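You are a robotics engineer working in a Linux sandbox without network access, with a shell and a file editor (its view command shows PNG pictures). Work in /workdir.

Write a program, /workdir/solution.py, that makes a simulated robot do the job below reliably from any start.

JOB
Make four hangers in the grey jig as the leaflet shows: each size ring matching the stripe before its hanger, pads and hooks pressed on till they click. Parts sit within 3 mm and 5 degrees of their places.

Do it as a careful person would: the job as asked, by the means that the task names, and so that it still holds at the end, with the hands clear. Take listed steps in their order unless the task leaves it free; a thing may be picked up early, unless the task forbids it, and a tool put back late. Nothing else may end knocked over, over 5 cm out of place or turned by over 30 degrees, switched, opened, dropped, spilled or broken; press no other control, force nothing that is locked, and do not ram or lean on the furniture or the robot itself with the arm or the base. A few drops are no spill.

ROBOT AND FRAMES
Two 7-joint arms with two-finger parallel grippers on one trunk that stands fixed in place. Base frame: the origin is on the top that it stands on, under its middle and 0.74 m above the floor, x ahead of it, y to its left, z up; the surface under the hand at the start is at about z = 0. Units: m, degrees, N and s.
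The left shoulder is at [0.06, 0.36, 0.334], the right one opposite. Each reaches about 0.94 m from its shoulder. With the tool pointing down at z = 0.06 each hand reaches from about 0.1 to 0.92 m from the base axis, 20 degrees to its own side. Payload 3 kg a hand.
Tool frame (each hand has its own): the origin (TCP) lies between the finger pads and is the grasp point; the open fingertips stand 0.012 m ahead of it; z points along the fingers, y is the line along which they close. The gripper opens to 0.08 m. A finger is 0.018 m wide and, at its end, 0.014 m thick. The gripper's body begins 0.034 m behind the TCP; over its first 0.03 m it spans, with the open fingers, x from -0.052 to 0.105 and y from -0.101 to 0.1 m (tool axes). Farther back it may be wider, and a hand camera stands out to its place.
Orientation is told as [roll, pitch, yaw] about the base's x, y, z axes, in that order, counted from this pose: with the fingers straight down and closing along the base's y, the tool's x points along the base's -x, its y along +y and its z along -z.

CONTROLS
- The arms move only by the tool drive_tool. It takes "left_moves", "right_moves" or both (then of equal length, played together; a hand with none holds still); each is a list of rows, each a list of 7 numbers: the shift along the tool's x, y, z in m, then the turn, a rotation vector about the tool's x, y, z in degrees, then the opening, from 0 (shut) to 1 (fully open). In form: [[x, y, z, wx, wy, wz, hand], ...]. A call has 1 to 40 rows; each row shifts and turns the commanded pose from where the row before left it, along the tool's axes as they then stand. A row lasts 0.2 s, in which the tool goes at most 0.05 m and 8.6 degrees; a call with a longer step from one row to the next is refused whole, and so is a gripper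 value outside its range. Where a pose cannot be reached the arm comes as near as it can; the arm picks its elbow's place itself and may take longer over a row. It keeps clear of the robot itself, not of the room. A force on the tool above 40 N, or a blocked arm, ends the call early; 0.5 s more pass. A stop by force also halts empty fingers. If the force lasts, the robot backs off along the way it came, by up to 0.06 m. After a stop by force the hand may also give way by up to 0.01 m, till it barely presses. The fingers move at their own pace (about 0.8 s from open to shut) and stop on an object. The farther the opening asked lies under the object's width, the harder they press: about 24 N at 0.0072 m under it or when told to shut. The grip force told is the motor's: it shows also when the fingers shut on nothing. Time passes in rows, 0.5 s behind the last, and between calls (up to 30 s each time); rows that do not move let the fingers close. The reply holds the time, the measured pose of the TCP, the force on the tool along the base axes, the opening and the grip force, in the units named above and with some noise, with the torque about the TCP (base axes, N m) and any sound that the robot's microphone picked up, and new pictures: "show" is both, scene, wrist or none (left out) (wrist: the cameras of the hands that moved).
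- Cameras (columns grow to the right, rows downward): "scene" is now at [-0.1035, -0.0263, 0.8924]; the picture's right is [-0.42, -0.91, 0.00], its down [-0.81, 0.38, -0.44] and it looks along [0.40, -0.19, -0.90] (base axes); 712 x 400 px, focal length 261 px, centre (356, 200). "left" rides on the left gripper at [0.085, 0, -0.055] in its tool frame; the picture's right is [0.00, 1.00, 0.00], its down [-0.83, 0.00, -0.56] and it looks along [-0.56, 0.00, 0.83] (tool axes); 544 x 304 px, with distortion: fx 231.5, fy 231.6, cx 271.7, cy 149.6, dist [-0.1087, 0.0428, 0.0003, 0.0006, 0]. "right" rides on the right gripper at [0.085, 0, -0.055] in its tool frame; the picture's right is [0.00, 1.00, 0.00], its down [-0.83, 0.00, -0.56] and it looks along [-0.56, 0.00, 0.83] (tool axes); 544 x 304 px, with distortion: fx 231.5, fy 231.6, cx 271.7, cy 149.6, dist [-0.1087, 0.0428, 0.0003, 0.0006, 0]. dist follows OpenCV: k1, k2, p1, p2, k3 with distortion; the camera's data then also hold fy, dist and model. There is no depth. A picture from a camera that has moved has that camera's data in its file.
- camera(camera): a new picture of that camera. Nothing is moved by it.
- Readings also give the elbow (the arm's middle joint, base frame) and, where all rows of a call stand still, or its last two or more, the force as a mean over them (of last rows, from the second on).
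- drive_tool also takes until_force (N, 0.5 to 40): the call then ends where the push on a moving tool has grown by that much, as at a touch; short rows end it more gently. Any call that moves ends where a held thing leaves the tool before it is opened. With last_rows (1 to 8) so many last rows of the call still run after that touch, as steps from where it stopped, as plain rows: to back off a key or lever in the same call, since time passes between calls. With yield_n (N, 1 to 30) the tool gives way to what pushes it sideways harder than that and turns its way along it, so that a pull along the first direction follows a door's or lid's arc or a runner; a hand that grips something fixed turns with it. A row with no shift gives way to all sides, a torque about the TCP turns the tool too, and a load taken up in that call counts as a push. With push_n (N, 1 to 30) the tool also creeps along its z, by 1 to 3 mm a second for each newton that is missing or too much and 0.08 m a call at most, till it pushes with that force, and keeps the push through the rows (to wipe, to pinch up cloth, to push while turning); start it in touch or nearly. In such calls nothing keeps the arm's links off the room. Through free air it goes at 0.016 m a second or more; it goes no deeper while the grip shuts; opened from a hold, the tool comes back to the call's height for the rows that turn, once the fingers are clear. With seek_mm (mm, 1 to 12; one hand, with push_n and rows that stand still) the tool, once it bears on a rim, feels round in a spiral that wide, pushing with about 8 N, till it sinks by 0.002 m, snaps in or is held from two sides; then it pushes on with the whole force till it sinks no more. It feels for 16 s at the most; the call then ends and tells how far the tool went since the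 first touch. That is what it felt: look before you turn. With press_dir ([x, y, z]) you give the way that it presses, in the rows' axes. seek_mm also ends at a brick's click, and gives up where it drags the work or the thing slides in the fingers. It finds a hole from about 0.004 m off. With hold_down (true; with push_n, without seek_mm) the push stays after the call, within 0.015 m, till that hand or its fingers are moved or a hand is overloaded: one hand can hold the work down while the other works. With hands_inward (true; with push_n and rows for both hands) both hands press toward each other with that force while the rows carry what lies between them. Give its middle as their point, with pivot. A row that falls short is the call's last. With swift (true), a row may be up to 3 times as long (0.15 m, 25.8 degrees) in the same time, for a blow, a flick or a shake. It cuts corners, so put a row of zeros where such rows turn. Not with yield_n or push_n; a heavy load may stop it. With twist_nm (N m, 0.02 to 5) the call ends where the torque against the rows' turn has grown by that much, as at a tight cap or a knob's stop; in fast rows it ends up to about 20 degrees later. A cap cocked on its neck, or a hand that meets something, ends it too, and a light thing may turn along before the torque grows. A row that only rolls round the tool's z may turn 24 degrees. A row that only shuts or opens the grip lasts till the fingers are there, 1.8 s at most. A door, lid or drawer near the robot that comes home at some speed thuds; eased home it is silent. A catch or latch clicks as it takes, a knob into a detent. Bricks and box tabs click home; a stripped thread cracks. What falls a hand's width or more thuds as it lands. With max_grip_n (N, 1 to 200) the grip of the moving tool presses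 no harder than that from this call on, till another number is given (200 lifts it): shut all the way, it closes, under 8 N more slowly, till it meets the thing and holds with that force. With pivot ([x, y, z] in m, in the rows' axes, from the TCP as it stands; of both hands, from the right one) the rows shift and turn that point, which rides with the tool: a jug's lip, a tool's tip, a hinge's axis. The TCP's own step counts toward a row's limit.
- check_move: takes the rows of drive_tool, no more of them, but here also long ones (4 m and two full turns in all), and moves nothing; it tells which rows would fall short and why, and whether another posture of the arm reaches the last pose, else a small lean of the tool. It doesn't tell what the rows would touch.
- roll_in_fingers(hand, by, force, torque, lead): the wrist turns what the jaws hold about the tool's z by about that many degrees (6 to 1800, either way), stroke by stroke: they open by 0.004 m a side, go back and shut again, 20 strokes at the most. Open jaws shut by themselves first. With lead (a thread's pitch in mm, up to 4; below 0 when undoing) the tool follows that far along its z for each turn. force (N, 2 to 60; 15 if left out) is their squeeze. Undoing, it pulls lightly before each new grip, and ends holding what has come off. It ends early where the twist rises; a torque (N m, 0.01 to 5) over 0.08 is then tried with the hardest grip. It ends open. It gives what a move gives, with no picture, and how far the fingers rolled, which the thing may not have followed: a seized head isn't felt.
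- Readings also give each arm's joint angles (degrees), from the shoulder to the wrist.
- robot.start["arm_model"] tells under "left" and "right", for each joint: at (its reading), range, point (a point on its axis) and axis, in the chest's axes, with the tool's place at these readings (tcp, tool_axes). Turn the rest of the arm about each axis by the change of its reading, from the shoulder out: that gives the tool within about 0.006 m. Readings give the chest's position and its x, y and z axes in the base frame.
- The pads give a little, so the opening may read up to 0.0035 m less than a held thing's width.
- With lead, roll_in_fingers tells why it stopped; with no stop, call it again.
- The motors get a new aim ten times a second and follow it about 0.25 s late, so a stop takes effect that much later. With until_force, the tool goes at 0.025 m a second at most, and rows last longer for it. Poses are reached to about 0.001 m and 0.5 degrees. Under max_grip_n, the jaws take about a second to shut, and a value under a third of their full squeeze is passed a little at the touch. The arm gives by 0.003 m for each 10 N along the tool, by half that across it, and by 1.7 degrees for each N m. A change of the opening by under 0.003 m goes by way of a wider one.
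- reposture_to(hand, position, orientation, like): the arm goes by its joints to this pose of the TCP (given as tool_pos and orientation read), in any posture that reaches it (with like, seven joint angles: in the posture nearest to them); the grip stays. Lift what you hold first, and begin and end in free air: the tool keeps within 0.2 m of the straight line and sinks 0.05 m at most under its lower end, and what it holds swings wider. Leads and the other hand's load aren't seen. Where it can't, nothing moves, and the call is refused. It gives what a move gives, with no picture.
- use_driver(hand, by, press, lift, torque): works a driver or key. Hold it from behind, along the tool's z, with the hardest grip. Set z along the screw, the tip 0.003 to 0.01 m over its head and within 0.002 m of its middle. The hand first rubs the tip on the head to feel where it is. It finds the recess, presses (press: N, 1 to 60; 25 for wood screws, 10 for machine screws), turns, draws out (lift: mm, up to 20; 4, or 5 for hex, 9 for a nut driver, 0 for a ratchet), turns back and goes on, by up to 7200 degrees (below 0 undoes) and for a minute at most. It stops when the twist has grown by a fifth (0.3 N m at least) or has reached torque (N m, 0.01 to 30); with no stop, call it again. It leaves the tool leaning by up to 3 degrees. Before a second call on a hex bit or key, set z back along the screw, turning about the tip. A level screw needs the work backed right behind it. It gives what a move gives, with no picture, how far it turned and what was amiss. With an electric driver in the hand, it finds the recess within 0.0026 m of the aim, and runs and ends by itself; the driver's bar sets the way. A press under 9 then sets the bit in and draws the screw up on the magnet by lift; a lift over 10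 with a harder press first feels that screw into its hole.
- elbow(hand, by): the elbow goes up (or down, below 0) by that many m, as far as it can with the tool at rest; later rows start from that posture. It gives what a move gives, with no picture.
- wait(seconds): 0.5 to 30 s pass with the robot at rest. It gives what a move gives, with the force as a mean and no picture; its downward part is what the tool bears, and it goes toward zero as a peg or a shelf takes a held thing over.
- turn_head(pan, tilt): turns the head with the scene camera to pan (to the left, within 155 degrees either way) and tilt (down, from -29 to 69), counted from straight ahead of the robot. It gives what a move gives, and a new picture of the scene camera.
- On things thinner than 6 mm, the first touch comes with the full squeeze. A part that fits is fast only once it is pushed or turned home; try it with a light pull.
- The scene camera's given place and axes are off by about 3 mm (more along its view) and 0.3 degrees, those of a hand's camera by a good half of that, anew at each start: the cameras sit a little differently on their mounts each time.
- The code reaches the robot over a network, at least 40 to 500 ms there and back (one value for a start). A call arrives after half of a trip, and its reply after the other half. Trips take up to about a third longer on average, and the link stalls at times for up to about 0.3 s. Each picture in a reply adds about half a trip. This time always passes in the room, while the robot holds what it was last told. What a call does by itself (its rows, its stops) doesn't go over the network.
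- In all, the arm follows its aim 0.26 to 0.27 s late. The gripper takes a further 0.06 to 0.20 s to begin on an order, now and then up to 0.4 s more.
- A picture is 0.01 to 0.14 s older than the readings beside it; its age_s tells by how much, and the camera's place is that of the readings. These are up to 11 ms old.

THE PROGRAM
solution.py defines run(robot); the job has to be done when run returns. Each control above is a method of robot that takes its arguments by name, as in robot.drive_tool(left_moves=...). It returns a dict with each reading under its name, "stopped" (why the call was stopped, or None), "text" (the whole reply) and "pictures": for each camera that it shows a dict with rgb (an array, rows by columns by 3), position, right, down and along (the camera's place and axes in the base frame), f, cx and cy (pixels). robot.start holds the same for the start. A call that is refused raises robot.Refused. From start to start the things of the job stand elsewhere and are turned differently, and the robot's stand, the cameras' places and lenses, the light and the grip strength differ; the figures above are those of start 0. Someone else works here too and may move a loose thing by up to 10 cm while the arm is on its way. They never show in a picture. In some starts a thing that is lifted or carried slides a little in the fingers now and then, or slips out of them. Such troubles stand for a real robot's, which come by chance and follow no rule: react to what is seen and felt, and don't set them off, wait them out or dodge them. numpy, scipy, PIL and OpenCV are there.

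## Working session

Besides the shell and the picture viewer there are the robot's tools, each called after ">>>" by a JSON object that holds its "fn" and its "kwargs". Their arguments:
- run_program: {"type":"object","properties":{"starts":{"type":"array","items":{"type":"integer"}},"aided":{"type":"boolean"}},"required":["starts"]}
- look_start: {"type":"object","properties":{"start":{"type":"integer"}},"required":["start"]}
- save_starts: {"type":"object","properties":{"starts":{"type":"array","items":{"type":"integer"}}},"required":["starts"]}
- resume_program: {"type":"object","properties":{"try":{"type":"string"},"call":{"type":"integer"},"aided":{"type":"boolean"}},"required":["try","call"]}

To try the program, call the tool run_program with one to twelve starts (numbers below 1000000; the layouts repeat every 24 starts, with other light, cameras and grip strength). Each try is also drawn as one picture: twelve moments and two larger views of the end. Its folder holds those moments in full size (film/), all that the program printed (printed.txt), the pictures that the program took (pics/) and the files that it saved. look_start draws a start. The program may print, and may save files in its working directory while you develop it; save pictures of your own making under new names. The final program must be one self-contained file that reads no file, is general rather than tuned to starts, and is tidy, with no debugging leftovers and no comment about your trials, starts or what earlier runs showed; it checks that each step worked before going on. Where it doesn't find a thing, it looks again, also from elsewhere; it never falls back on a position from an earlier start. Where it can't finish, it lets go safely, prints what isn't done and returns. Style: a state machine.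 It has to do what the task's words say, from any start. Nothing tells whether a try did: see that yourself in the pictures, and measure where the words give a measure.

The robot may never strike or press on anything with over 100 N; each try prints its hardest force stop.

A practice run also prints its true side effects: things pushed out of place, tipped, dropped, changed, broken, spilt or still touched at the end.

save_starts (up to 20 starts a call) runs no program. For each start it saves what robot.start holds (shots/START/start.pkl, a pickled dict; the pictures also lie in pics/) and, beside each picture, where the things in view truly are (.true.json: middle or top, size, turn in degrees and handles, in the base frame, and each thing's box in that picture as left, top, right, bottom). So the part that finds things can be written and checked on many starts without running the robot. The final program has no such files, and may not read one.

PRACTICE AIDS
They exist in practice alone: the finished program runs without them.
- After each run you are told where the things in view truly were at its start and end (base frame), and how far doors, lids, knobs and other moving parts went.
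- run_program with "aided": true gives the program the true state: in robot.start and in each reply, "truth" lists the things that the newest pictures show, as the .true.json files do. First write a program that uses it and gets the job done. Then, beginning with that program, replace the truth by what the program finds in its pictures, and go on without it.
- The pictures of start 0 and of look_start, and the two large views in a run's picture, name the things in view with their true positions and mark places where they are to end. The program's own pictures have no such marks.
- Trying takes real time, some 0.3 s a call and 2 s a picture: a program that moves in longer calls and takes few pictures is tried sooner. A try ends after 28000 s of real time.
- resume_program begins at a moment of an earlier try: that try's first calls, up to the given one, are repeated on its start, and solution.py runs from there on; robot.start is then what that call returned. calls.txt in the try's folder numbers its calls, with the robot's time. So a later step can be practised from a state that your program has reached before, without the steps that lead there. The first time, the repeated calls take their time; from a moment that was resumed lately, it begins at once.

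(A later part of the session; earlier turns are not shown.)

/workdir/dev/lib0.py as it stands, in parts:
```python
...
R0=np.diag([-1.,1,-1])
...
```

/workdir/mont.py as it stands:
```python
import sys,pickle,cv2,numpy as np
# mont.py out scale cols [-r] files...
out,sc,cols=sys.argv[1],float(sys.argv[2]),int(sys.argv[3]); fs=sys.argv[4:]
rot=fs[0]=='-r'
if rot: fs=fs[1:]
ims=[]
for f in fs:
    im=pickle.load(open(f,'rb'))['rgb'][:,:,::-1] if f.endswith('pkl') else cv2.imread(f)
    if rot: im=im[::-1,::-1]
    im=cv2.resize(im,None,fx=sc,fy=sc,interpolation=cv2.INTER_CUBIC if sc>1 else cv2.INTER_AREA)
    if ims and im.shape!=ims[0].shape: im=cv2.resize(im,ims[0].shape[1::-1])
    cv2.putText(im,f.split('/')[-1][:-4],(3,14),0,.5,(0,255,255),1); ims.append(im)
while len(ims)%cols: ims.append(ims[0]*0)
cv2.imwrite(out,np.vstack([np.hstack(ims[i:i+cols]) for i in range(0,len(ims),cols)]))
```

```bash
cd /workdir; d=runs/005_start5; cut -c1-700 $d/printed.txt | grep -v ^snap | sed 's/STOP None {"[a-z]* joints allow.*//' ; python mont.py v/a.png 1.5 2  $d/g?.pkl $d/w{20,0,40}.pkl
```

```text
2
mm 0.04013371467590332
right t 2.3 [0.3997, -0.3994, 0.249] [0.0, 0.0, 0.1] F [0.0, -0.4, 0.3] w 0.08 0.0 q [-2.4, -30.4, -4.5, 161.8, -3.0, 48.6, -4.4] 
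left t 4.2 [0.3505, 0.1012, 0.3008] [0.0, -0.2, 0.1] F [0.5, -0.1, -0.9] w 0.08 0.0 q [27.0, -26.7, 14.3, 149.9, 7.5, 56.2, 35.7] 
left t 6.2 [0.3873, 0.0489, 0.2136] [-0.2, 34.5, -0.5] F [-0.7, -0.3, -0.5] w 0.08 0.1 q [25.7, 9.2, 10.3, 124.4, 18.5, 76.1, 26.6] 
left t 8.7 [0.3101, 0.0512, 0.1349] [0.2, -0.3, 0.2] F [-0.1, 0.4, -0.1] w 0.08 0.1 q [32.9, -2.5, 18.4, 156.8, 1.0, 25.6, 50.7] 
left t 14.8 [0.3524, 0.0108, 0.1354] [0.1, -0.2, 90.3] F [-0.5, -0.3, 0.8] w 0.08 0.1 q [-43.8, -49.9, 97.3, 140.4, 66.0, 56.1, 96.3] 
left t 17.1 [0.3487, 0.0806, 0.1342] [-0.5, 30.2, 89.5] F [0.7, -0.1, 0.7] w 0.08 0.1 q [-41.1, -31.8, 86.7, 157.4, 97.4, 49.5, 55.4] 
left t 22.7 [0.339, 0.0849, 0.138] [-0.6, 0.1, -70.1] F [-0.1, 0.0, -0.8] w 0.08 0.1 q [-35.7, -30.0, 88.2, 153.7, 51.8, 40.3, -62.1] 
left t 24.9 [0.3589, 0.0243, 0.1655] [0.4, 30.1, -69.9] F [0.7, 0.0, -0.1] w 0.08 0.1 q [-57.6, -44.5, 104.9, 123.6, 29.1, 76.8, -43.9] 
left t 28.2 [0.3697, 0.0494, 0.0932] [-0.2, 19.9, 0.3] F [0.1, -0.1, 0.6] w 0.08 0.0 q [-65.8, -48.3, 107.0, 133.3, 63.9, 72.0, -3.1] 
left t 30.3 [0.3494, 0.0501, 0.1003] [-0.1, 0.0, -0.1] F [0.1, 0.4, -0.4] w 0.08 0.0 q [-45.6, -51.5, 101.2, 145.3, 73.5, 53.2, -1.6] 
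left t 31.4 [0.3494, 0.0501, 0.1002] [-0.1, 0.0, -0.2] F [0.3, 0.6, 0.0] w 0.08 0.1 q [-45.6, -51.5, 101.2, 145.2, 73.4, 53.3, -1.6] STOP None {'left_mean force': [-0.19, 0.39, -0.03], 'right_mean force': [0.02, -0.02, 0.07], "left joints allow a turn about the tool's z of": [240.0, -50.0]}
left t 32.5 [0.3495, 0.0501, 0.1002] [-0.1, 0.0, -0.2] F [0.1, 0.3, 0.3] w 0.08 0.1 q [-45.6, -51.5, 101.2, 145.2, 73.4, 53.3, -1.6] STOP None {'left_mean force': [-0.04, -0.3, -0.13], 'right_mean force': [-0.19, 0.12, -0.19], "left joints allow a turn about the tool's z of": [240.0, -50.0]}
left t 33.6 [0.3495, 0.0501, 0.1002] [-0.1, 0.0, -0.2] F [0.6, 0.9, 0.0] w 0.08 0.0 q [-45.6, -51.5, 101.2, 145.3, 73.4, 53.3, -1.6] 
left t 34.7 [0.3495, 0.0501, 0.1002] [-0.1, 0.0, -0.2] F [-0.7, -0.3, -0.7] w 0.08 0.1 q [-45.6, -51.5, 101.2, 145.2, 73.4, 53.3, -1.6] 
left t 35.8 [0.3484, 0.0502, 0.1002] [-0.1, 0.0, -0.2] F [0.3, 0.0, 0.4] w 0.08 0.1 q [-45.4, -51.5, 101.2, 145.4, 73.5, 53.2, -1.5] 
left t 36.9 [0.3485, 0.0502, 0.1002] [-0.1, 0.0, -0.2] F [-0.4, 0.6, -0.1] w 0.08 0.1 q [-45.4, -51.5, 101.2, 145.4, 73.5, 53.2, -1.5] 
left t 38.0 [0.348, 0.0505, 0.1004] [-0.1, 0.0, -0.2] F [0.8, 0.1, 0.5] w 0.08 0.1 q [-45.3, -51.4, 101.1, 145.5, 73.5, 53.2, -1.6] 
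left t 39.1 [0.3467, 0.0508, 0.1001] [-0.1, 0.0, -0.2] F [0.1, 0.8, 0.5] w 0.08 0.1 q [-45.0, -51.4, 101.1, 145.6, 73.5, 53.1, -1.5] 
left t 40.1 [0.3468, 0.0507, 0.1012] [-0.1, 0.0, -0.2] F [0.3, -0.1, -0.1] w 0.08 0.0 q [-44.9, -51.4, 100.9, 145.7, 73.4, 53.2, -1.4] 
left t 41.2 [0.3468, 0.0508, 0.1012] [-0.1, 0.0, -0.2] F [0.4, -0.6, 0.5] w 0.08 0.1 q [-44.9, -51.4, 100.9, 145.7, 73.4, 53.2, -1.4] 
left t 42.3 [0.3468, 0.0508, 0.1012] [-0.1, 0.0, -0.2] F [0.1, 0.0, 0.2] w 0.08 0.0 q [-44.9, -51.4, 100.9, 145.7, 73.4, 53.2, -1.4] 
left t 43.4 [0.3468, 0.0508, 0.1012] [-0.1, 0.0, -0.2] F [0.3, 0.1, 0.1] w 0.08 0.0 q [-44.9, -51.4, 100.9, 145.7, 73.4, 53.2, -1.4] 
left t 44.5 [0.3479, 0.0509, 0.1011] [-0.1, 0.0, -0.2] F [-0.6, 0.1, 0.2] w 0.08 0.0 q [-45.2, -51.4, 101.0, 145.5, 73.3, 53.2, -1.5] 
left t 45.6 [0.3489, 0.0495, 0.101] [0.0, 0.0, -0.2] F [-0.2, 0.3, 0.0] w 0.08 0.0 q [-45.4, -51.4, 101.1, 145.3, 73.3, 53.3, -1.5] 
left t 46.7 [0.3488, 0.0495, 0.101] [-0.1, 0.0, -0.2] F [-0.7, 0.4, 0.2] w 0.08 0.1 q [-45.4, -51.4, 101.1, 145.3, 73.3, 53.3, -1.5] 
left t 47.8 [0.35, 0.0499, 0.0999] [-0.1, 0.0, -0.2] F [0.0, 0.4, -0.7] w 0.08 0.2 q [-45.8, -51.5, 101.4, 145.1, 73.4, 53.2, -1.6] 
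left t 48.9 [0.3499, 0.0499, 0.0999] [-0.1, 0.0, -0.2] F [-1.2, -0.6, -0.9] w 0.08 0.0 q [-45.8, -51.5, 101.3, 145.2, 73.4, 53.2, -1.6] 
left t 50.0 [0.3498, 0.0487, 0.0999] [-0.1, 0.0, -0.2] F [-0.2, -0.6, -0.1] w 0.08 0.1 q [-45.8, -51.5, 101.4, 145.0, 73.4, 53.2, -1.5] 
left t 51.1 [0.3508, 0.0501, 0.1009] [-0.1, 0.0, -0.2] F [0.2, -0.2, -0.2] w 0.08 0.0 q [-45.9, -51.5, 101.2, 145.1, 73.2, 53.3, -1.6] 
left t 52.2 [0.3508, 0.05, 0.1009] [-0.1, 0.0, -0.2] F [-0.2, 0.4, 0.3] w 0.08 0.0 q [-45.9, -51.5, 101.2, 145.1, 73.2, 53.3, -1.6] 
left t 53.2 [0.3509, 0.0512, 0.1011] [-0.1, 0.0, -0.2] F [0.3, -0.5, 0.5] w 0.08 0.0 q [-45.8, -51.4, 101.2, 145.2, 73.3, 53.2, -1.8] 
left t 54.4 [0.3504, 0.0514, 0.1004] [-0.1, 0.0, -0.2] F [-0.3, -0.1, -0.5] w 0.08 0.0 q [-45.8, -51.4, 101.2, 145.3, 73.4, 53.1, -1.8] 
left t 55.5 [0.3504, 0.0515, 0.1004] [-0.1, 0.0, -0.2] F [-0.2, -0.2, -0.6] w 0.08 0.1 q [-45.8, -51.4, 101.2, 145.3, 73.4, 53.2, -1.8] 
left t 56.5 [0.3504, 0.0515, 0.1004] [-0.1, 0.0, -0.2] F [0.2, 0.3, -1.1] w 0.08 0.0 q [-45.8, -51.4, 101.2, 145.3, 73.4, 53.2, -1.8] 
left t 57.6 [0.3494, 0.0514, 0.1003] [-0.1, 0.0, -0.2] F [-0.1, -0.4, -0.4] w 0.08 0.1 q [-45.6, -51.3, 101.2, 145.4, 73.4, 53.1, -1.8] 
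left t 58.8 [0.3494, 0.0514, 0.1003] [-0.1, 0.0, -0.2] F [-1.2, -0.5, 0.0] w 0.08 0.0 q [-45.6, -51.3, 101.2, 145.4, 73.4, 53.1, -1.8] 
left t 59.8 [0.3496, 0.0505, 0.1001] [0.0, 0.0, -0.2] F [0.0, -0.4, -0.6] w 0.08 0.0 q [-45.6, -51.4, 101.3, 145.3, 73.4, 53.1, -1.6] 
left t 60.9 [0.3496, 0.0505, 0.1002] [-0.1, 0.0, -0.2] F [-0.1, -0.2, -0.5] w 0.08 0.0 q [-45.6, -51.4, 101.3, 145.3, 73.4, 53.1, -1.6] 
left t 62.0 [0.3496, 0.0505, 0.1001] [-0.1, 0.0, -0.2] F [0.6, -0.1, -0.2] w 0.08 0.1 q [-45.6, -51.4, 101.3, 145.3, 73.4, 53.1, -1.6] 
left t 63.1 [0.3502, 0.0504, 0.1002] [-0.1, 0.0, -0.2] F [0.2, -0.1, -0.1] w 0.08 0.0 q [-45.9, -51.4, 101.3, 145.2, 73.3, 53.2, -1.7] 
time_s: 66.0
left_tool_pos: [0.3502, 0.0504, 0.1002]
left_orientation: [-0.1, 0.0, -0.2]
left_wrist_force: [-0.3, 0.5, -0.3]
left_mean force: [0.0, -0.02, 0.04]
left_moment: [0.03, -0.04, 0.01]
left_width: 0.08
left_gripper_force: 0.1
left_joint angles: [-45.9, -51.4, 101.3, 145.2, 73.3, 53.1, -1.7]
left_elbow: [-0.0609, 0.1194, 0.5192]
right_tool_pos: [0.3997, -0.3994, 0.2491]
right_orientation: [0.0, 0.0, 0.1]
right_wrist_force: [0.7, 0.0, -1.3]
right_mean force: [-0.07, 0.08, -0.15]
right_moment: [0.03, 0.01, 0.01]
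right_width: 0.08
right_gripper_force: 0.1
right_joint angles: [-2.5, -30.4, -4.5, 161.8, -3.0, 48.6, -4.4]
right_elbow: [-0.03, -0.3635, 0.6487]
chest position: [0.0002, 0.0001, 0.3341]
chest axes: [[1.0, 0.0, 0.0], [0.0, 1.0, 0.0], [0.0, 0.0, 1.0]]
head pan, tilt: [-0.4, 66.6]
left t 67.1 [0.3503, 0.0508, 0.0994] [-0.1, 0.0, -0.2] F [-0.2, 0.1, 0.3] w 0.08 0.0 q [-46.0, -51.4, 101.5, 145.1, 73.5, 53.1, -1.8] 
left t 68.2 [0.3505, 0.049, 0.0995] [0.2, 0.0, 0.2] F [0.5, 1.0, -0.4] w 0.08 0.0 q [-46.0, -51.6, 101.5, 144.9, 73.1, 53.3, -0.9] 
left t 69.3 [0.3494, 0.05, 0.1008] [0.2, 0.0, 0.2] F [0.7, 0.0, -0.9] w 0.08 0.0 q [-45.6, -51.5, 101.2, 145.2, 73.0, 53.3, -0.9] 
left t 70.4 [0.3506, 0.049, 0.0997] [-0.3, 0.0, -0.4] F [-0.6, 0.3, -0.2] w 0.08 0.0 q [-46.0, -51.3, 101.5, 145.1, 73.6, 53.0, -1.9] 
left t 71.5 [0.3495, 0.0502, 0.1006] [0.2, 0.0, 0.2] F [0.7, -0.6, -0.2] w 0.08 0.0 q [-45.6, -51.5, 101.2, 145.2, 73.0, 53.2, -0.9] 
left t 73.0 [0.3495, 0.0501, 0.1005] [0.2, 0.0, 0.2] F [0.4, -0.1, 1.0] w 0.0397 0.0 q [-45.6, -51.5, 101.2, 145.2, 73.0, 53.2, -0.9] STOP None {'left_mean force': [-0.11, 0.25, 0.15], 'right_mean force': [-0.05, -0.2, -0.13], "left joints allow a turn about the tool's z of": [240.0, -50.0]}
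left t 75.3 [0.3495, 0.0501, 0.1005] [0.2, 0.0, 0.2] F [-0.4, 1.3, -0.6] w 0.0202 0.0 q [-45.6, -51.5, 101.2, 145.2, 73.0, 53.2, -0.9] STOP None {'left_mean force': [0.11, -0.01, 0.2], 'right_mean force': [0.01, -0.03, -0.1], "left joints allow a turn about the tool's z of": [240.0, -50.0]}
left t 77.1 [0.3495, 0.0501, 0.1005] [0.2, 0.0, 0.2] F [0.3, -0.1, -0.3] w 0.0005 23.2 q [-45.6, -51.5, 101.2, 145.2, 73.0, 53.2, -0.9] STOP None {'left_mean force': [-0.17, 0.1, -0.04], 'right_mean force': [-0.11, 0.09, -0.13], "left joints allow a turn about the tool's z of": [240.0, -50.0]}
left t 79.5 [0.3495, 0.0502, 0.1004] [0.2, 0.0, 0.2] F [0.0, 0.1, -0.6] w 0.08 0.1 q [-45.7, -51.5, 101.3, 145.2, 73.0, 53.2, -0.9] STOP None {'left_mean force': [-0.2, 0.05, -0.04], 'right_mean force': [0.02, -0.04, 0.21], "left joints allow a turn about the tool's z of": [240.0, -50.0]}
left t 81.0 [0.3491, 0.0516, 0.2012] [0.1, 0.1, 0.1] F [-0.5, -1.3, -0.3] w 0.08 0.1 q [-33.7, -51.7, 80.8, 145.7, 59.6, 63.9, 4.8] 
left t 83.5 [0.4212, 0.4009, 0.249] [-0.3, 0.3, 0.1] F [1.0, 0.1, 0.0] w 0.08 0.1 q [-59.5, -41.2, 54.1, 155.6, 38.9, 58.7, -36.2] 
right t 87.4 [0.3907, 0.051, 0.2144] [0.2, 34.2, 0.1] F [0.1, -0.9, -1.1] w 0.08 0.0 q [23.1, 20.0, 21.9, 111.0, 16.9, 75.8, 37.5] 
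right t 89.8 [0.3108, 0.0488, 0.1363] [-0.2, -0.3, 0.0] F [0.3, -0.6, 0.7] w 0.08 0.0 q [36.4, 9.2, 21.3, 141.4, -7.3, 30.3, 63.9] 
right t 94.4 [0.3492, 0.0111, 0.1348] [0.1, -0.1, 89.8] F [0.2, -0.5, 0.1] w 0.08 0.1 q [21.9, 8.6, 29.1, 143.2, -8.2, 29.5, -31.9] 
right t 96.6 [0.3493, 0.0807, 0.1364] [-0.3, 30.1, 89.7] F [-0.7, 0.0, 0.9] w 0.08 0.2 q [38.6, 29.2, 24.9, 109.3, -25.9, 74.3, -12.3] 
right t 102.5 [0.3393, 0.0856, 0.1366] [-0.2, 0.1, -70.0] F [0.4, -0.1, 0.3] w 0.08 0.1 q [85.4, 16.3, -26.7, 132.0, 13.4, 34.2, 118.5] 
right t 104.7 [0.3584, 0.0253, 0.1683] [0.3, 30.1, -69.5] F [-0.4, -0.5, -0.2] w 0.08 0.0 q [67.8, 4.0, -18.6, 143.5, 61.0, 31.5, 66.0] 
right t 107.9 [0.3706, 0.0492, 0.0917] [-0.4, 20.1, -0.3] F [-0.1, 0.0, -0.3] w 0.08 0.1 q [66.5, 24.8, -17.5, 123.2, 29.3, 50.8, 27.6] 
right t 112.5 [0.3289, -0.2506, 0.299] [0.0, -56.2, 90.0] F [0.5, -0.1, -0.2] w 0.08 0.0 q [4.3, -44.7, -13.4, 171.0, 50.7, 69.5, -120.9] 
left t 114.8 [0.3275, 0.1008, 0.2534] [0.2, -0.3, -0.2] F [0.2, 0.8, 0.2] w 0.08 0.0 q [-25.5, -61.1, 66.6, 151.7, 56.1, 74.6, 1.1] 
left t 116.9 [0.33, -0.0025, 0.2491] [-0.2, -0.1, -0.1] F [0.2, 0.8, 1.0] w 0.08 0.0 q [-31.5, -58.0, 77.0, 138.1, 59.2, 74.4, 10.8] 
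left t 120.7 [0.3313, -0.0301, 0.2491] [-0.1, 0.1, 90.2] F [-0.4, 0.2, 0.6] w 0.08 0.1 q [-33.7, -56.5, 79.7, 133.9, 58.7, 73.9, 104.0] 
left t 122.7 [0.331, -0.0298, 0.2502] [0.0, 0.0, 105.3] F [0.7, 0.1, -0.2] w 0.08 0.1 q [-33.9, -57.7, 79.5, 133.8, 59.4, 75.1, 118.7] STOP None {'left hand out of reach, approached as far as the arm can': "row 3 (row 3: the arm would meet the robot's body; short by 0.001 m and 7.0 degrees)", "left joints allow a turn about the tool's z of": [360.0, 0.0]}
left t 124.3 [0.331, -0.0298, 0.2501] [0.0, 0.0, 105.3] F [-0.6, -0.3, -0.5] w 0.08 0.0 q [-33.9, -57.7, 79.5, 133.8, 59.4, 75.1, 118.6] STOP None {'left hand out of reach, approached as far as the arm can': "row 1 (row 1: the arm would meet the robot's body; short by 0.0 m and 8.0 degrees)", "left joints allow a turn about the tool's z of": [360.0, 0.0]}
left t 126.0 [0.331, -0.0298, 0.2501] [0.0, 0.0, 105.3] F [-0.1, 0.4, 0.0] w 0.08 0.1 q [-33.9, -57.7, 79.5, 133.8, 59.4, 75.1, 118.6] STOP None {'left hand out of reach, approached as far as the arm can': "row 1 (row 1: the arm would meet the robot's body; short by 0.009 m and 7.0 degrees)", "left joints allow a turn about the tool's z of": [360.0, 0.0]}
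left t 128.1 [0.3298, -0.0317, 0.3509] [0.2, 0.0, 90.0] F [-0.3, 0.5, -0.1] w 0.08 0.0 q [-30.9, -53.5, 68.1, 126.4, 48.7, 83.8, 107.9] 
left t 129.8 [0.3297, -0.0317, 0.3508] [-0.1, 0.0, 90.1] F [-0.3, -0.7, -0.4] w 0.0196 0.0 q [-30.7, -53.7, 68.1, 126.5, 48.7, 83.6, 108.0] STOP None {'left_mean force': [0.12, -0.15, 0.14], 'right_mean force': [0.02, -0.06, -0.02], "left joints allow a turn about the tool's z of": [350.0, -10.0]}
{'stopped': None, 'text': "left hand would fall short: row 2 (row 2: the arm would meet the robot's body; short by 0.655 m and 0.0 degrees; no clear posture reaches the last pose from here)", 'left hand would fall short': "row 2 (row 2: the arm would meet the robot's body; short by 0.655 m and 0.0 degrees; no clear posture reaches the last pose from here)", 'truth': [{'name': 'white hanger body', 'centre': [0.302, 0.345, 0.051], 'size': [0.26, 0.012, 0.086], 'yaw': -90.0, 'tilt': 0, 'foot_top_z': [0.008, 0.094]}, {'name': 'yellow size ring', 'centre': [0.487, 0.355, 0.01], 'size': [0.022, 0.022, 0.012], 'yaw': -90.0, 'tilt': 90, 'foot_top_z': [-0.004, 0.025]}, {'name': 'white hanger body', '
{'stopped': None, 'text': 'every row is in reach', 'every row is in reach': '', 'truth': [{'name': 'white hanger body', 'centre': [0.302, 0.345, 0.051], 'size': [0.26, 0.012, 0.086], 'yaw': -90.0, 'tilt': 0, 'foot_top_z': [0.008, 0.094]}, {'name': 'yellow size ring', 'centre': [0.487, 0.355, 0.01], 'size': [0.022, 0.022, 0.012], 'yaw': -90.0, 'tilt': 90, 'foot_top_z': [-0.004, 0.025]}, {'name': 'white hanger body', 'centre': [0.346, 0.345, 0.051], 'size': [0.26, 0.012, 0.086], 'yaw': -90.0, 'tilt': 0, 'foot_top_z': [0.008, 0.094]}, {'name': 'red size ring', 'centre': [0.176, 0.392, 0.006], 'size': [0.022, 0.022, 0.012], 'yaw': -160.0, 'tilt': 0, 'foot_top_z':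 [0.0, 0.012]}, {'name': 'white h
```

View /workdir/v/a.png

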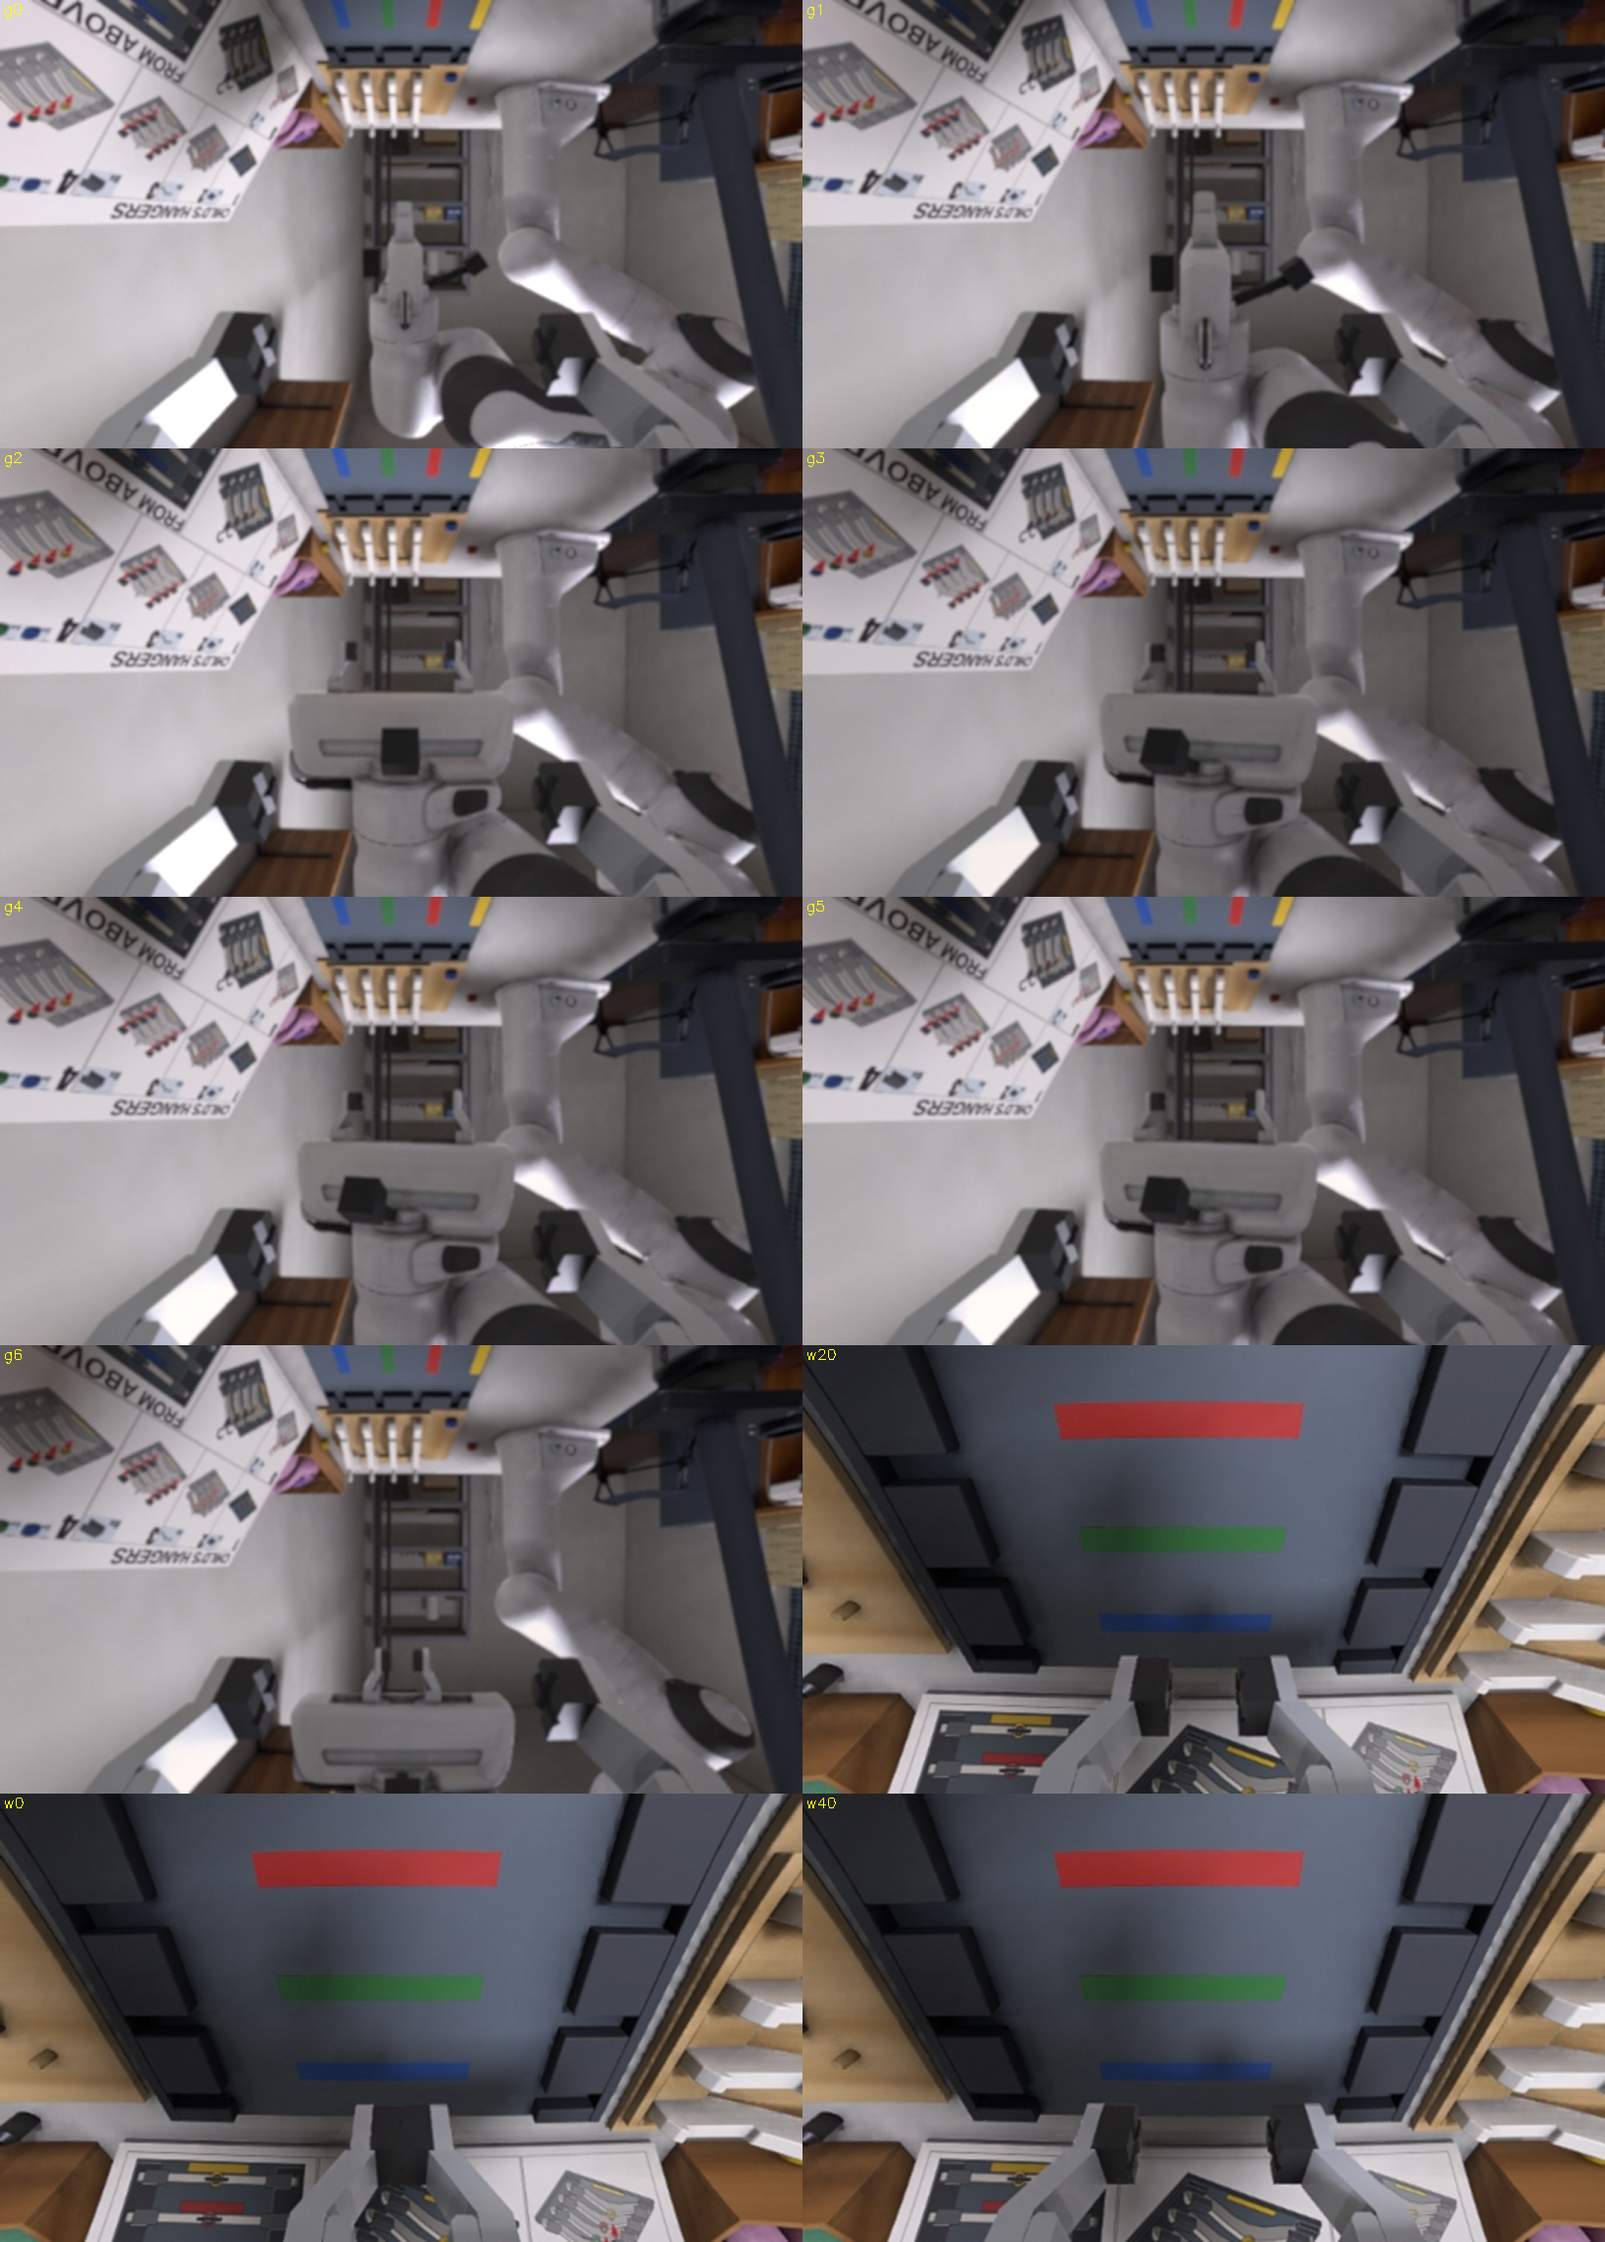

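```bash
cd /workdir; cat > dev/m.py <<'E'
import numpy as np,cv2,pickle
from scipy.spatial.transform import Rotation as Rot
from scipy.ndimage import map_coordinates
from scipy.optimize import least_squares
np.set_printoptions(precision=4,suppress=True,linewidth=160)
class V:
    def __init__(s,f):
        d=pickle.load(open(f,'rb')); s.d=d; s.rgb=d['rgb']; s.p0=np.array(d['position']); 
        R=np.array([d['right'],d['down'],d['along']]).T; u,_,vt=np.linalg.svd(R); s.R0=u@vt
        s.K=np.array([[d['f'],0,d['cx']],[0,d.get('fy',d['f']),d['cy']],[0,0,1]]); s.dist=np.array(d.get('dist',[0]*5),float); s.fix(np.zeros(6))
    def fix(s,x):
        s.p=s.p0+s.R0@x[:3]; s.R=s.R0@Rot.from_rotvec(x[3:]).as_matrix(); return s
    def proj(s,P):
        c=(np.reshape(P,(-1,3))-s.p)@s.R
        return cv2.projectPoints(c,np.zeros(3),np.zeros(3),s.K,s.dist)[0][:,0]
    def ray(s,uv):
        n=cv2.undistortPointsIter(np.array(uv,float).reshape(-1,1,2),s.K,s.dist,None,None,(3,30,1e-9))[:,0]
        return np.c_[n,np.ones(len(n))]@s.R.T
    def onz(s,uv,z):
        r=s.ray(uv); return s.p+r*((z-s.p[2])/r[:,2])[:,None]
    def rect(s,o,a,b,na,nb):
        i,j=np.meshgrid(np.arange(na),np.arange(nb)); P=np.array(o)+i[...,None]*np.array(a)+j[...,None]*np.array(b)
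        uv=s.proj(P).reshape(nb,na,2).astype(np.float32)
        return cv2.remap(s.rgb[:,:,::-1].copy(),uv[...,0],uv[...,1],cv2.INTER_CUBIC)
def stripe_pts(g):
    x,y,yaw,z,pitch,L,W=g; P=[];N=[];C=[]
    for k in range(4):
        for sx in(-1,1):
            for t in np.linspace(-.45,.45,12): P.append([(k-1.5)*pitch+sx*W/2,t*L,0]);N.append([sx,0,0]);C.append(k)
            for t in np.linspace(-.25,.25,5): P.append([(k-1.5)*pitch+t*W,sx*L/2,0]);N.append([0,sx,0]);C.append(k)
    R=Rot.from_rotvec([0,0,yaw]).as_matrix()
    return np.array(P)@R.T+[x,y,z],np.array(N)@R.T,np.array(C)
def meas(v,g,rng):
    P,N,C=stripe_pts(g); uv=v.proj(P); T=v.proj(P+np.cross(N,[0,0,1])*1e-3)-uv; n=np.c_[-T[:,1],T[:,0]]; n/=np.linalg.norm(n,axis=1)[:,None]
    n*=np.sign((n*(v.proj(P+N*1e-3)-uv)).sum(1))[:,None]
    t=np.arange(-rng,rng+.01,.25); S=uv[:,None]+t[None,:,None]*n[:,None]
    im=v.rgb.astype(float)
    prof=np.stack([map_coordinates(im[...,c],[S[...,1],S[...,0]],order=1) for c in range(3)],-1)
    w=np.array([[.5,.5,-1],[1,-.5,-.5],[-.5,1,-.5],[-.5,-.5,1]])[C]; f=(prof*w[:,None]).sum(-1)
    hi=f[:,:3].mean(1);lo=f[:,-3:].mean(1); a=np.clip((f-lo[:,None])/(hi-lo+1e-9)[:,None],0,1); off=a.sum(1)*.25-rng-.125
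    ok=(hi-lo>20)&(uv[:,0]>6)&(uv[:,0]<538)&(uv[:,1]>6)&(uv[:,1]<298)&~((uv[:,1]>208)&(abs(uv[:,0]-272)>75))
    return ok,uv+off[:,None]*n,n
def calib(groups,g0,free=(0,1,2,3,4,5,6),verbose=True):
    g0=np.array(g0,float); free=list(free); x=np.r_[g0[free],np.zeros(6*len(groups))]; nf=len(free)
    def un(x):
        g=g0.copy(); g[free]=x[:nf]
        for i,G in enumerate(groups):
            for v in G: v.fix(x[nf+6*i:nf+6+6*i])
        return g
    for rng in(5,5,4,4,3,3,3):
        g=un(x); M=[(v,*meas(v,g,rng)) for G in groups for v in G]
        def res(x,split=False):
            P=stripe_pts(un(x))[0]; r=[((v.proj(P)-q)*n).sum(1)[ok] for v,ok,q,n in M]
            return r if split else np.concatenate(r+[x[nf:]*np.tile([100]*3+[60]*3,len(groups))])
        x=least_squares(res,x,loss='soft_l1',f_scale=.3,x_scale=1e-3).x
    if verbose: print(un(x),x[nf:].reshape(-1,6)*1000,[(len(r),round(float(np.median(abs(r))),2)) for r in res(x,True)],sep='\n')
    return un(x),x[nf:].reshape(-1,6)
def grid(im,o1,o2,s1,s2,step=0.01):
    for ax,(o,s) in enumerate(((o1,s1),(o2,s2))):
        n=im.shape[1-ax]; a,b=sorted([o,o+s*n])
        for v in np.arange(np.ceil(a/step),b/step)*step:
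            k=int(round((v-o)/s))
            if not 0<=k<n: continue
            if ax==0: im[::4,k]=(0,255,255); cv2.putText(im,f'{v*1000:.0f}',(k+1,10),0,.35,(0,0,255))
            else: im[k,::4]=(0,255,255); cv2.putText(im,f'{v*1000:.0f}',(0,k-1),0,.35,(0,0,255))
    return im
E
cat > dev/c1.py <<'E'
from m import *
d='../runs/005_start5/'
G=[[V(d+f'{h}{i}.pkl') for i in range(7)] for h in('left','right')]
v=G[0][0]; hsv=cv2.cvtColor(v.rgb,cv2.COLOR_RGB2HSV)
n,l,st,c=cv2.connectedComponentsWithStats((hsv[...,1]>120).astype(np.uint8))
for i in range(1,n):
    if st[i,4]>300:
        P=v.onz(np.argwhere(l==i)[:,::-1],.008); print(P.mean(0),P.std(0)*12**.5)
g,he=calib(G,[.325,.05,0,.008,.056,.1,.014])
for v in G[0][:2]+G[1][:2]:
    r=v.d['read']; h='left' if v in G[0] else 'right'
    R=Rot.from_euler('xyz',r[h+'_orientation'],degrees=True).as_matrix()@np.diag([-1,1,-1.])
    print(R.T@(v.p0-r[h+'_tool_pos']),R.T@(v.p-r[h+'_tool_pos']),(R.T@v.R0).T.ravel(),(R.T@v.R).T.ravel())
E
cd dev; python c1.py
```

```text
[0.1776 0.3878 0.008 ] [0.0221 0.0294 0.    ]
[0.2329 0.0366 0.008 ] [0.0109 0.0972 0.    ]
[0.2575 0.3821 0.008 ] [0.0179 0.0774 0.    ]
[0.2896 0.0354 0.008 ] [0.0117 0.0971 0.    ]
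[0.4026 0.0396 0.008 ] [0.0141 0.0994 0.    ]
[0.4615 0.3348 0.008 ] [0.0107 0.0886 0.    ]
[0.5121 0.3591 0.008 ] [0.0541 0.1069 0.    ]
[ 0.5169 -0.2725  0.008 ] [0.0323 0.1103 0.    ]
[ 0.3189  0.0778 -0.0024  0.013   0.0559  0.0246  0.014 ]
[[ 0.3806  0.0114 -1.9644 -2.6042  0.7738 -1.152 ]
 [-1.0411  0.6039  1.4656 -3.6649  0.4015 -0.1211]]
[(116, 0.07), (104, 0.06), (116, 0.08), (116, 0.15), (116, 0.06), (116, 0.09), (87, 0.12), (116, 0.06), (104, 0.09), (116, 0.05), (108, 0.19), (109, 0.12), (116, 0.09), (87, 0.07)]
[ 0.0857 -0.0005 -0.0557] [ 0.0868 -0.0002 -0.0573] [-0.0005  1.      0.0008 -0.8258  0.0001 -0.564  -0.564  -0.0009  0.8258] [ 0.0009  1.      0.0008 -0.8243  0.0012 -0.5662 -0.5662 -0.0002  0.8243]
[ 0.0847 -0.0001 -0.0559] [ 0.0858  0.0003 -0.0576] [-0.0026  1.     -0.0013 -0.8276 -0.0029 -0.5614 -0.5614 -0.0004  0.8276] [-0.0012  1.     -0.0013 -0.8261 -0.0018 -0.5635 -0.5635  0.0004  0.8261]
[ 0.0858 -0.     -0.055 ] [ 0.0844 -0.0011 -0.0541] [-0.0012  1.     -0.0009 -0.8264 -0.0015 -0.5631 -0.5631  0.0001  0.8264] [-0.0008  1.     -0.0012 -0.8243 -0.0014 -0.5661 -0.5661  0.0005  0.8243]
[ 0.0855  0.     -0.0555] [ 0.0842 -0.001  -0.0547] [-0.0012  1.     -0.0003 -0.8281 -0.0012 -0.5606 -0.5606 -0.0004  0.8281] [-0.0009  1.     -0.0006 -0.826  -0.0011 -0.5637 -0.5637  0.      0.826 ]
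```

```bash
cd /workdir/dev; sed -i 's/\[.325,.05,0,/[.318,.037,0,/' c1.py; sed -i 's/G\[0\]\[:2\]+G\[1\]\[:2\]/G[0]+G[1]/; s/,(R.T@v.R0).T.ravel(),(R.T@v.R).T.ravel())/,(R.T@v.R).T.ravel())/' c1.py; python c1.py | tail -18; python - <<'E'
from m import *
for s in range(8):
    d=pickle.load(open(f'../shots/{s}/start.pkl','rb'))
    for h in('left','right'):
        R=Rot.from_euler('xyz',d[h+'_orientation'],degrees=True).as_matrix()@np.diag([-1,1,-1.]); p=d['pictures'][h]
        print(s,R.T@(p['position']-d[h+'_tool_pos']),R.T@p['along'],R.T@p['right'],p['cx'],p['cy'],p['dist'],np.array(d['arm_model'][h]['tcp'])+[0,0,.334]-d[h+'_tool_pos'])
E
```

```text
[ 0.3188  0.0401 -0.0018  0.013   0.056   0.1001  0.014 ]
[[ 0.0785  0.1426 -2.3642 -2.0454  1.9444  0.9124]
 [-1.1273  0.5755  0.9237 -3.7099  0.6777 -1.906 ]]
[(136, 0.06), (124, 0.07), (136, 0.09), (136, 0.15), (136, 0.06), (136, 0.1), (101, 0.11), (136, 0.09), (124, 0.09), (136, 0.05), (129, 0.17), (133, 0.14), (136, 0.11), (102, 0.09)]
[ 0.0857 -0.0005 -0.0557] [ 0.0869 -0.0005 -0.0577] [-0.0001  1.     -0.0013 -0.8246 -0.0009 -0.5657 -0.5657  0.001   0.8246]
[ 0.0847 -0.0001 -0.0559] [ 0.0859 -0.     -0.058 ] [-0.0023  1.     -0.0034 -0.8264 -0.0038 -0.563  -0.5631  0.0016  0.8264]
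[ 0.0848  0.0002 -0.0558] [ 0.086   0.0003 -0.0578] [-0.0048  1.     -0.0009 -0.8265 -0.0045 -0.5629 -0.5629 -0.0019  0.8265]
[ 0.086  -0.0009 -0.0553] [ 0.0872 -0.0008 -0.0573] [ 0.0022  1.     -0.0034 -0.8243 -0.0001 -0.5661 -0.5661  0.004   0.8243]
[ 0.085  -0.0003 -0.0561] [ 0.0862 -0.0002 -0.0581] [ 0.0021  1.     -0.0019 -0.8261  0.0007 -0.5635 -0.5635  0.0027  0.8261]
[ 0.0851 -0.0005 -0.0555] [ 0.0863 -0.0004 -0.0575] [-0.0016  1.     -0.0016 -0.8242 -0.0023 -0.5663 -0.5663  0.0004  0.8242]
[ 0.0847  0.0001 -0.0555] [ 0.0859  0.0002 -0.0575] [-0.0036  1.     -0.0034 -0.8263 -0.0049 -0.5632 -0.5632  0.0008  0.8263]
[ 0.0858 -0.     -0.055 ] [ 0.0848 -0.0012 -0.0546] [ 0.0008  1.     -0.0004 -0.8243  0.0004 -0.5661 -0.5661  0.0008  0.8243]
[ 0.0855  0.     -0.0555] [ 0.0845 -0.0011 -0.0551] [ 0.0008  1.      0.0002 -0.826   0.0007 -0.5637 -0.5637  0.0003  0.826 ]
[ 0.0851  0.0002 -0.0554] [ 0.0841 -0.0009 -0.055 ] [ 0.0003  1.      0.0002 -0.8251  0.0003 -0.565  -0.565   0.      0.8251]
[ 0.0851  0.0009 -0.0556] [ 0.0841 -0.0003 -0.0552] [ 0.0028  1.      0.0006 -0.8244  0.0026 -0.5661 -0.5661  0.0011  0.8244]
[ 0.0854 -0.0007 -0.0548] [ 0.0844 -0.0019 -0.0544] [ 0.0025  1.     -0.0002 -0.8242  0.0019 -0.5663 -0.5663  0.0016  0.8242]
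[ 0.0855 -0.     -0.0553] [ 0.0845 -0.0012 -0.0548] [-0.0017  1.      0.0013 -0.8237 -0.0006 -0.5671 -0.5671 -0.002   0.8237]
[ 0.0859 -0.     -0.0551] [ 0.0849 -0.0011 -0.0547] [-0.0016  1.     -0.0026 -0.8247 -0.0028 -0.5656 -0.5656  0.0013  0.8247]
0 [ 0.0856  0.0001 -0.056 ] [-0.5619 -0.0016  0.8272] [-0.      1.      0.0019] 271.7 149.6 [-0.1087  0.0428  0.0003  0.0006  0.    ] [0.     0.     0.0001]
0 [ 0.085   0.0004 -0.0555] [-0.562  -0.0007  0.8271] [0.0019 1.     0.0021] 271.7 149.6 [-0.1087  0.0428  0.0003  0.0006  0.    ] [-0.0003 -0.0002 -0.0001]
1 [ 0.0852 -0.0001 -0.0558] [-0.5628 -0.0003  0.8265] [-0.0003  1.      0.0001] 271.7 149.6 [-0.1087  0.0428  0.0003  0.0006  0.    ] [ 0.0003 -0.0002 -0.0001]
1 [ 0.0849  0.0003 -0.0557] [-0.5628 -0.0003  0.8266] [-0.0001  1.      0.0002] 271.7 149.6 [-0.1087  0.0428  0.0003  0.0006  0.    ] [ 0.0001 -0.0002  0.0002]
2 [ 0.0854  0.0004 -0.0561] [-0.5623  0.0008  0.8269] [ 0.      1.     -0.0011] 271.7 149.6 [-0.1087  0.0428  0.0003  0.0006  0.    ] [-0.0002  0.      0.0002]
2 [ 0.0845  0.     -0.0552] [-0.5624  0.001   0.8268] [ 0.0001  1.     -0.0013] 271.7 149.6 [-0.1087  0.0428  0.0003  0.0006  0.    ] [-0.0001 -0.0001 -0.0002]
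3 [ 0.0856 -0.0001 -0.0561] [-0.5623 -0.0011  0.8269] [0.0004 1.     0.0016] 271.7 149.6 [-0.1087  0.0428  0.0003  0.0006  0.    ] [-0.0001 -0.0002  0.0001]
3 [ 0.0848  0.0004 -0.0558] [-0.5623 -0.0016  0.8269] [-0.0008  1.      0.0013] 271.7 149.6 [-0.1087  0.0428  0.0003  0.0006  0.    ] [-0.0002 -0.0001  0.0001]
4 [ 0.0854 -0.0003 -0.056 ] [-0.5621 -0.0008  0.827 ] [0.0002 1.     0.001 ] 271.7 149.6 [-0.1087  0.0428  0.0003  0.0006  0.    ] [-0.0003 -0.0004  0.0002]
4 [ 0.0851  0.0002 -0.0557] [-0.562  -0.0008  0.8272] [-0.0002  1.      0.0009] 271.7 149.6 [-0.1087  0.0428  0.0003  0.0006  0.    ] [-0.0002 -0.0001  0.0001]
5 [ 0.0853 -0.0004 -0.0558] [-0.5622 -0.0004  0.827 ] [-0.0005  1.      0.0001] 271.7 149.6 [-0.1087  0.0428  0.0003  0.0006  0.    ] [ 0.     -0.0001 -0.0001]
5 [ 0.0856  0.0003 -0.0553] [-0.5624 -0.0013  0.827 ] [-0.0021  1.      0.0001] 271.7 149.6 [-0.1087  0.0428  0.0003  0.0006  0.    ] [-0.0003 -0.0002  0.0001]
6 [ 0.0852 -0.0005 -0.0562] [-0.5611  0.0005  0.8278] [0.001  1.     0.0001] 271.7 149.6 [-0.1087  0.0428  0.0003  0.0006  0.    ] [-0.0001 -0.0002  0.0001]
6 [ 0.0857 -0.0001 -0.0556] [-0.5614  0.0003  0.8275] [0.0008 1.     0.0001] 271.7 149.6 [-0.1087  0.0428  0.0003  0.0006  0.    ] [-0.0003 -0.0002  0.0001]
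7 [ 0.085   0.0004 -0.0562] [-0.5626 -0.0005  0.8267] [0.0016 1.     0.0016] 271.7 149.6 [-0.1087  0.0428  0.0003  0.0006  0.    ] [ 0.0001 -0.0003  0.0001]
7 [ 0.0846  0.     -0.0558] [-0.5628 -0.0006  0.8266] [0.0016 1.     0.0017] 271.7 149.6 [-0.1087  0.0428  0.0003  0.0006  0.    ] [0.     0.     0.0001]
```

```bash
cd /workdir/dev; cat > c2.py <<'E'
from m import *
d='../runs/005_start5/'
def load(): return [[V(d+f'{h}{i}.pkl') for i in range(7)] for h in('left','right')]
g0=[.3188,.04,0,.013,.056,.1,.014]
print('tool reading');G=load()
for h,vs in zip(('left','right'),G):
  for v in vs:
    r=v.d['read'];R=Rot.from_euler('xyz',r[h+'_orientation'],degrees=True).as_matrix()@np.diag([-1,1,-1.])
    v.p0=r[h+'_tool_pos']+R@[.085,0,-.055]; v.R0=R@np.array([[0,1,0],[-.827,0,-.5622],[-.5622,0,.827]]).T
calib(G,g0)
for dc in(-.5,.5):
    print('pp',dc);G=load()
    for v in G[0]+G[1]: v.K[:2,2]+=dc
    calib(G,g0)
for df in(-1,1):
    print('f',df);G=load()
    for v in G[0]+G[1]: v.K[0,0]+=df; v.K[1,1]+=df
    calib(G,g0)
G=load()
for i in(0,1): print('single');calib([G[i]],g0)
E
python c2.py
```

```text
tool reading
[ 0.3191  0.0402 -0.0036  0.0128  0.0558  0.0997  0.014 ]
[[ 0.7003  0.2949 -1.6169 -3.7588 -2.5792  2.5858]
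 [-0.776  -0.1977  1.2154 -6.452  -0.9069  1.9454]]
[(136, 0.07), (124, 0.14), (136, 0.25), (136, 0.14), (136, 0.29), (136, 0.16), (101, 0.14), (136, 0.06), (124, 0.18), (136, 0.14), (128, 0.31), (132, 0.1), (136, 0.09), (102, 0.12)]
pp -0.5
[ 0.3188  0.0401 -0.003   0.0129  0.056   0.1001  0.014 ]
[[ 0.0034  0.1158 -2.3302 -0.0532  0.1968  2.2332]
 [-1.186   0.5361  0.9645 -1.7712 -1.1338 -0.6451]]
[(136, 0.07), (124, 0.06), (136, 0.08), (136, 0.14), (136, 0.05), (136, 0.1), (101, 0.1), (136, 0.09), (124, 0.08), (136, 0.06), (129, 0.16), (132, 0.14), (136, 0.11), (102, 0.09)]
pp 0.5
[ 0.3188  0.04   -0.0005  0.013   0.056   0.1001  0.014 ]
[[ 0.1524  0.1638 -2.3884 -4.0581  3.7025 -0.4328]
 [-1.0756  0.6124  0.8891 -5.6549  2.5215 -3.1906]]
[(136, 0.07), (124, 0.07), (136, 0.1), (136, 0.16), (136, 0.06), (136, 0.1), (101, 0.12), (136, 0.09), (124, 0.09), (136, 0.06), (130, 0.18), (133, 0.15), (136, 0.11), (102, 0.1)]
f -1
[ 0.3186  0.04   -0.0016  0.013   0.0563  0.1005  0.0141]
[[ 0.0924  0.1946 -2.4794 -1.8536  1.8948  0.7577]
 [-1.1437  0.607   0.7926 -3.6198  0.741  -2.06  ]]
[(136, 0.06), (124, 0.07), (136, 0.09), (136, 0.15), (136, 0.06), (136, 0.1), (101, 0.12), (136, 0.09), (124, 0.1), (136, 0.06), (129, 0.17), (132, 0.15), (136, 0.11), (102, 0.09)]
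f 1
[ 0.3189  0.0401 -0.0019  0.0129  0.0558  0.0996  0.014 ]
[[ 0.0648  0.0921 -2.2467 -2.2323  1.9933  1.0588]
 [-1.1113  0.5433  1.053  -3.8006  0.6161 -1.772 ]]
[(136, 0.07), (124, 0.07), (136, 0.1), (136, 0.15), (136, 0.05), (136, 0.1), (101, 0.11), (136, 0.1), (124, 0.1), (136, 0.05), (129, 0.17), (133, 0.14), (136, 0.11), (102, 0.09)]
single
[ 0.319   0.0399 -0.0008  0.0129  0.056   0.1     0.014 ]
[[-0.2046  0.1507 -2.0439 -2.5115  2.9515 -0.6423]]
[(136, 0.05), (124, 0.07), (136, 0.06), (136, 0.1), (136, 0.09), (136, 0.05), (100, 0.09)]
single
[ 0.3186  0.0402 -0.0031  0.013   0.056   0.1001  0.014 ]
[[-0.7981  0.5179  0.8311 -3.4225 -0.5341  0.0418]]
[(136, 0.07), (124, 0.09), (136, 0.1), (130, 0.1), (134, 0.06), (136, 0.06), (102, 0.07)]
```

```bash
cd /workdir/dev; cat > c3.py <<'E'
from m import *
d='../runs/005_start5/'
G=[[V(d+f'{h}{i}.pkl') for i in range(7)] for h in('left',)]
g,he=calib(G,[.319,.04,0,.013,.056,.1,.014],(0,1,2))
ims=[]
s=.0002
for v in (G[0][1],G[0][2],G[0][4],G[0][6]):
  for z in (.022,):
    im=v.rect([.21,.2,z],[s,0,0],[0,-s,0],1300,350); im=(255*(im/255.)**.5).astype(np.uint8)
    ims.append(grid(im,.21,.16,s,-s))
cv2.imwrite('../v/a.png',np.vstack(ims))
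E
python c3.py
```

```text
[ 0.319   0.0399 -0.0009  0.013   0.056   0.1     0.014 ]
[[-0.2371  0.2339 -2.1654 -2.2733  3.0745 -0.4655]]
[(136, 0.06), (124, 0.07), (136, 0.07), (136, 0.1), (136, 0.1), (136, 0.05), (101, 0.08)]
```

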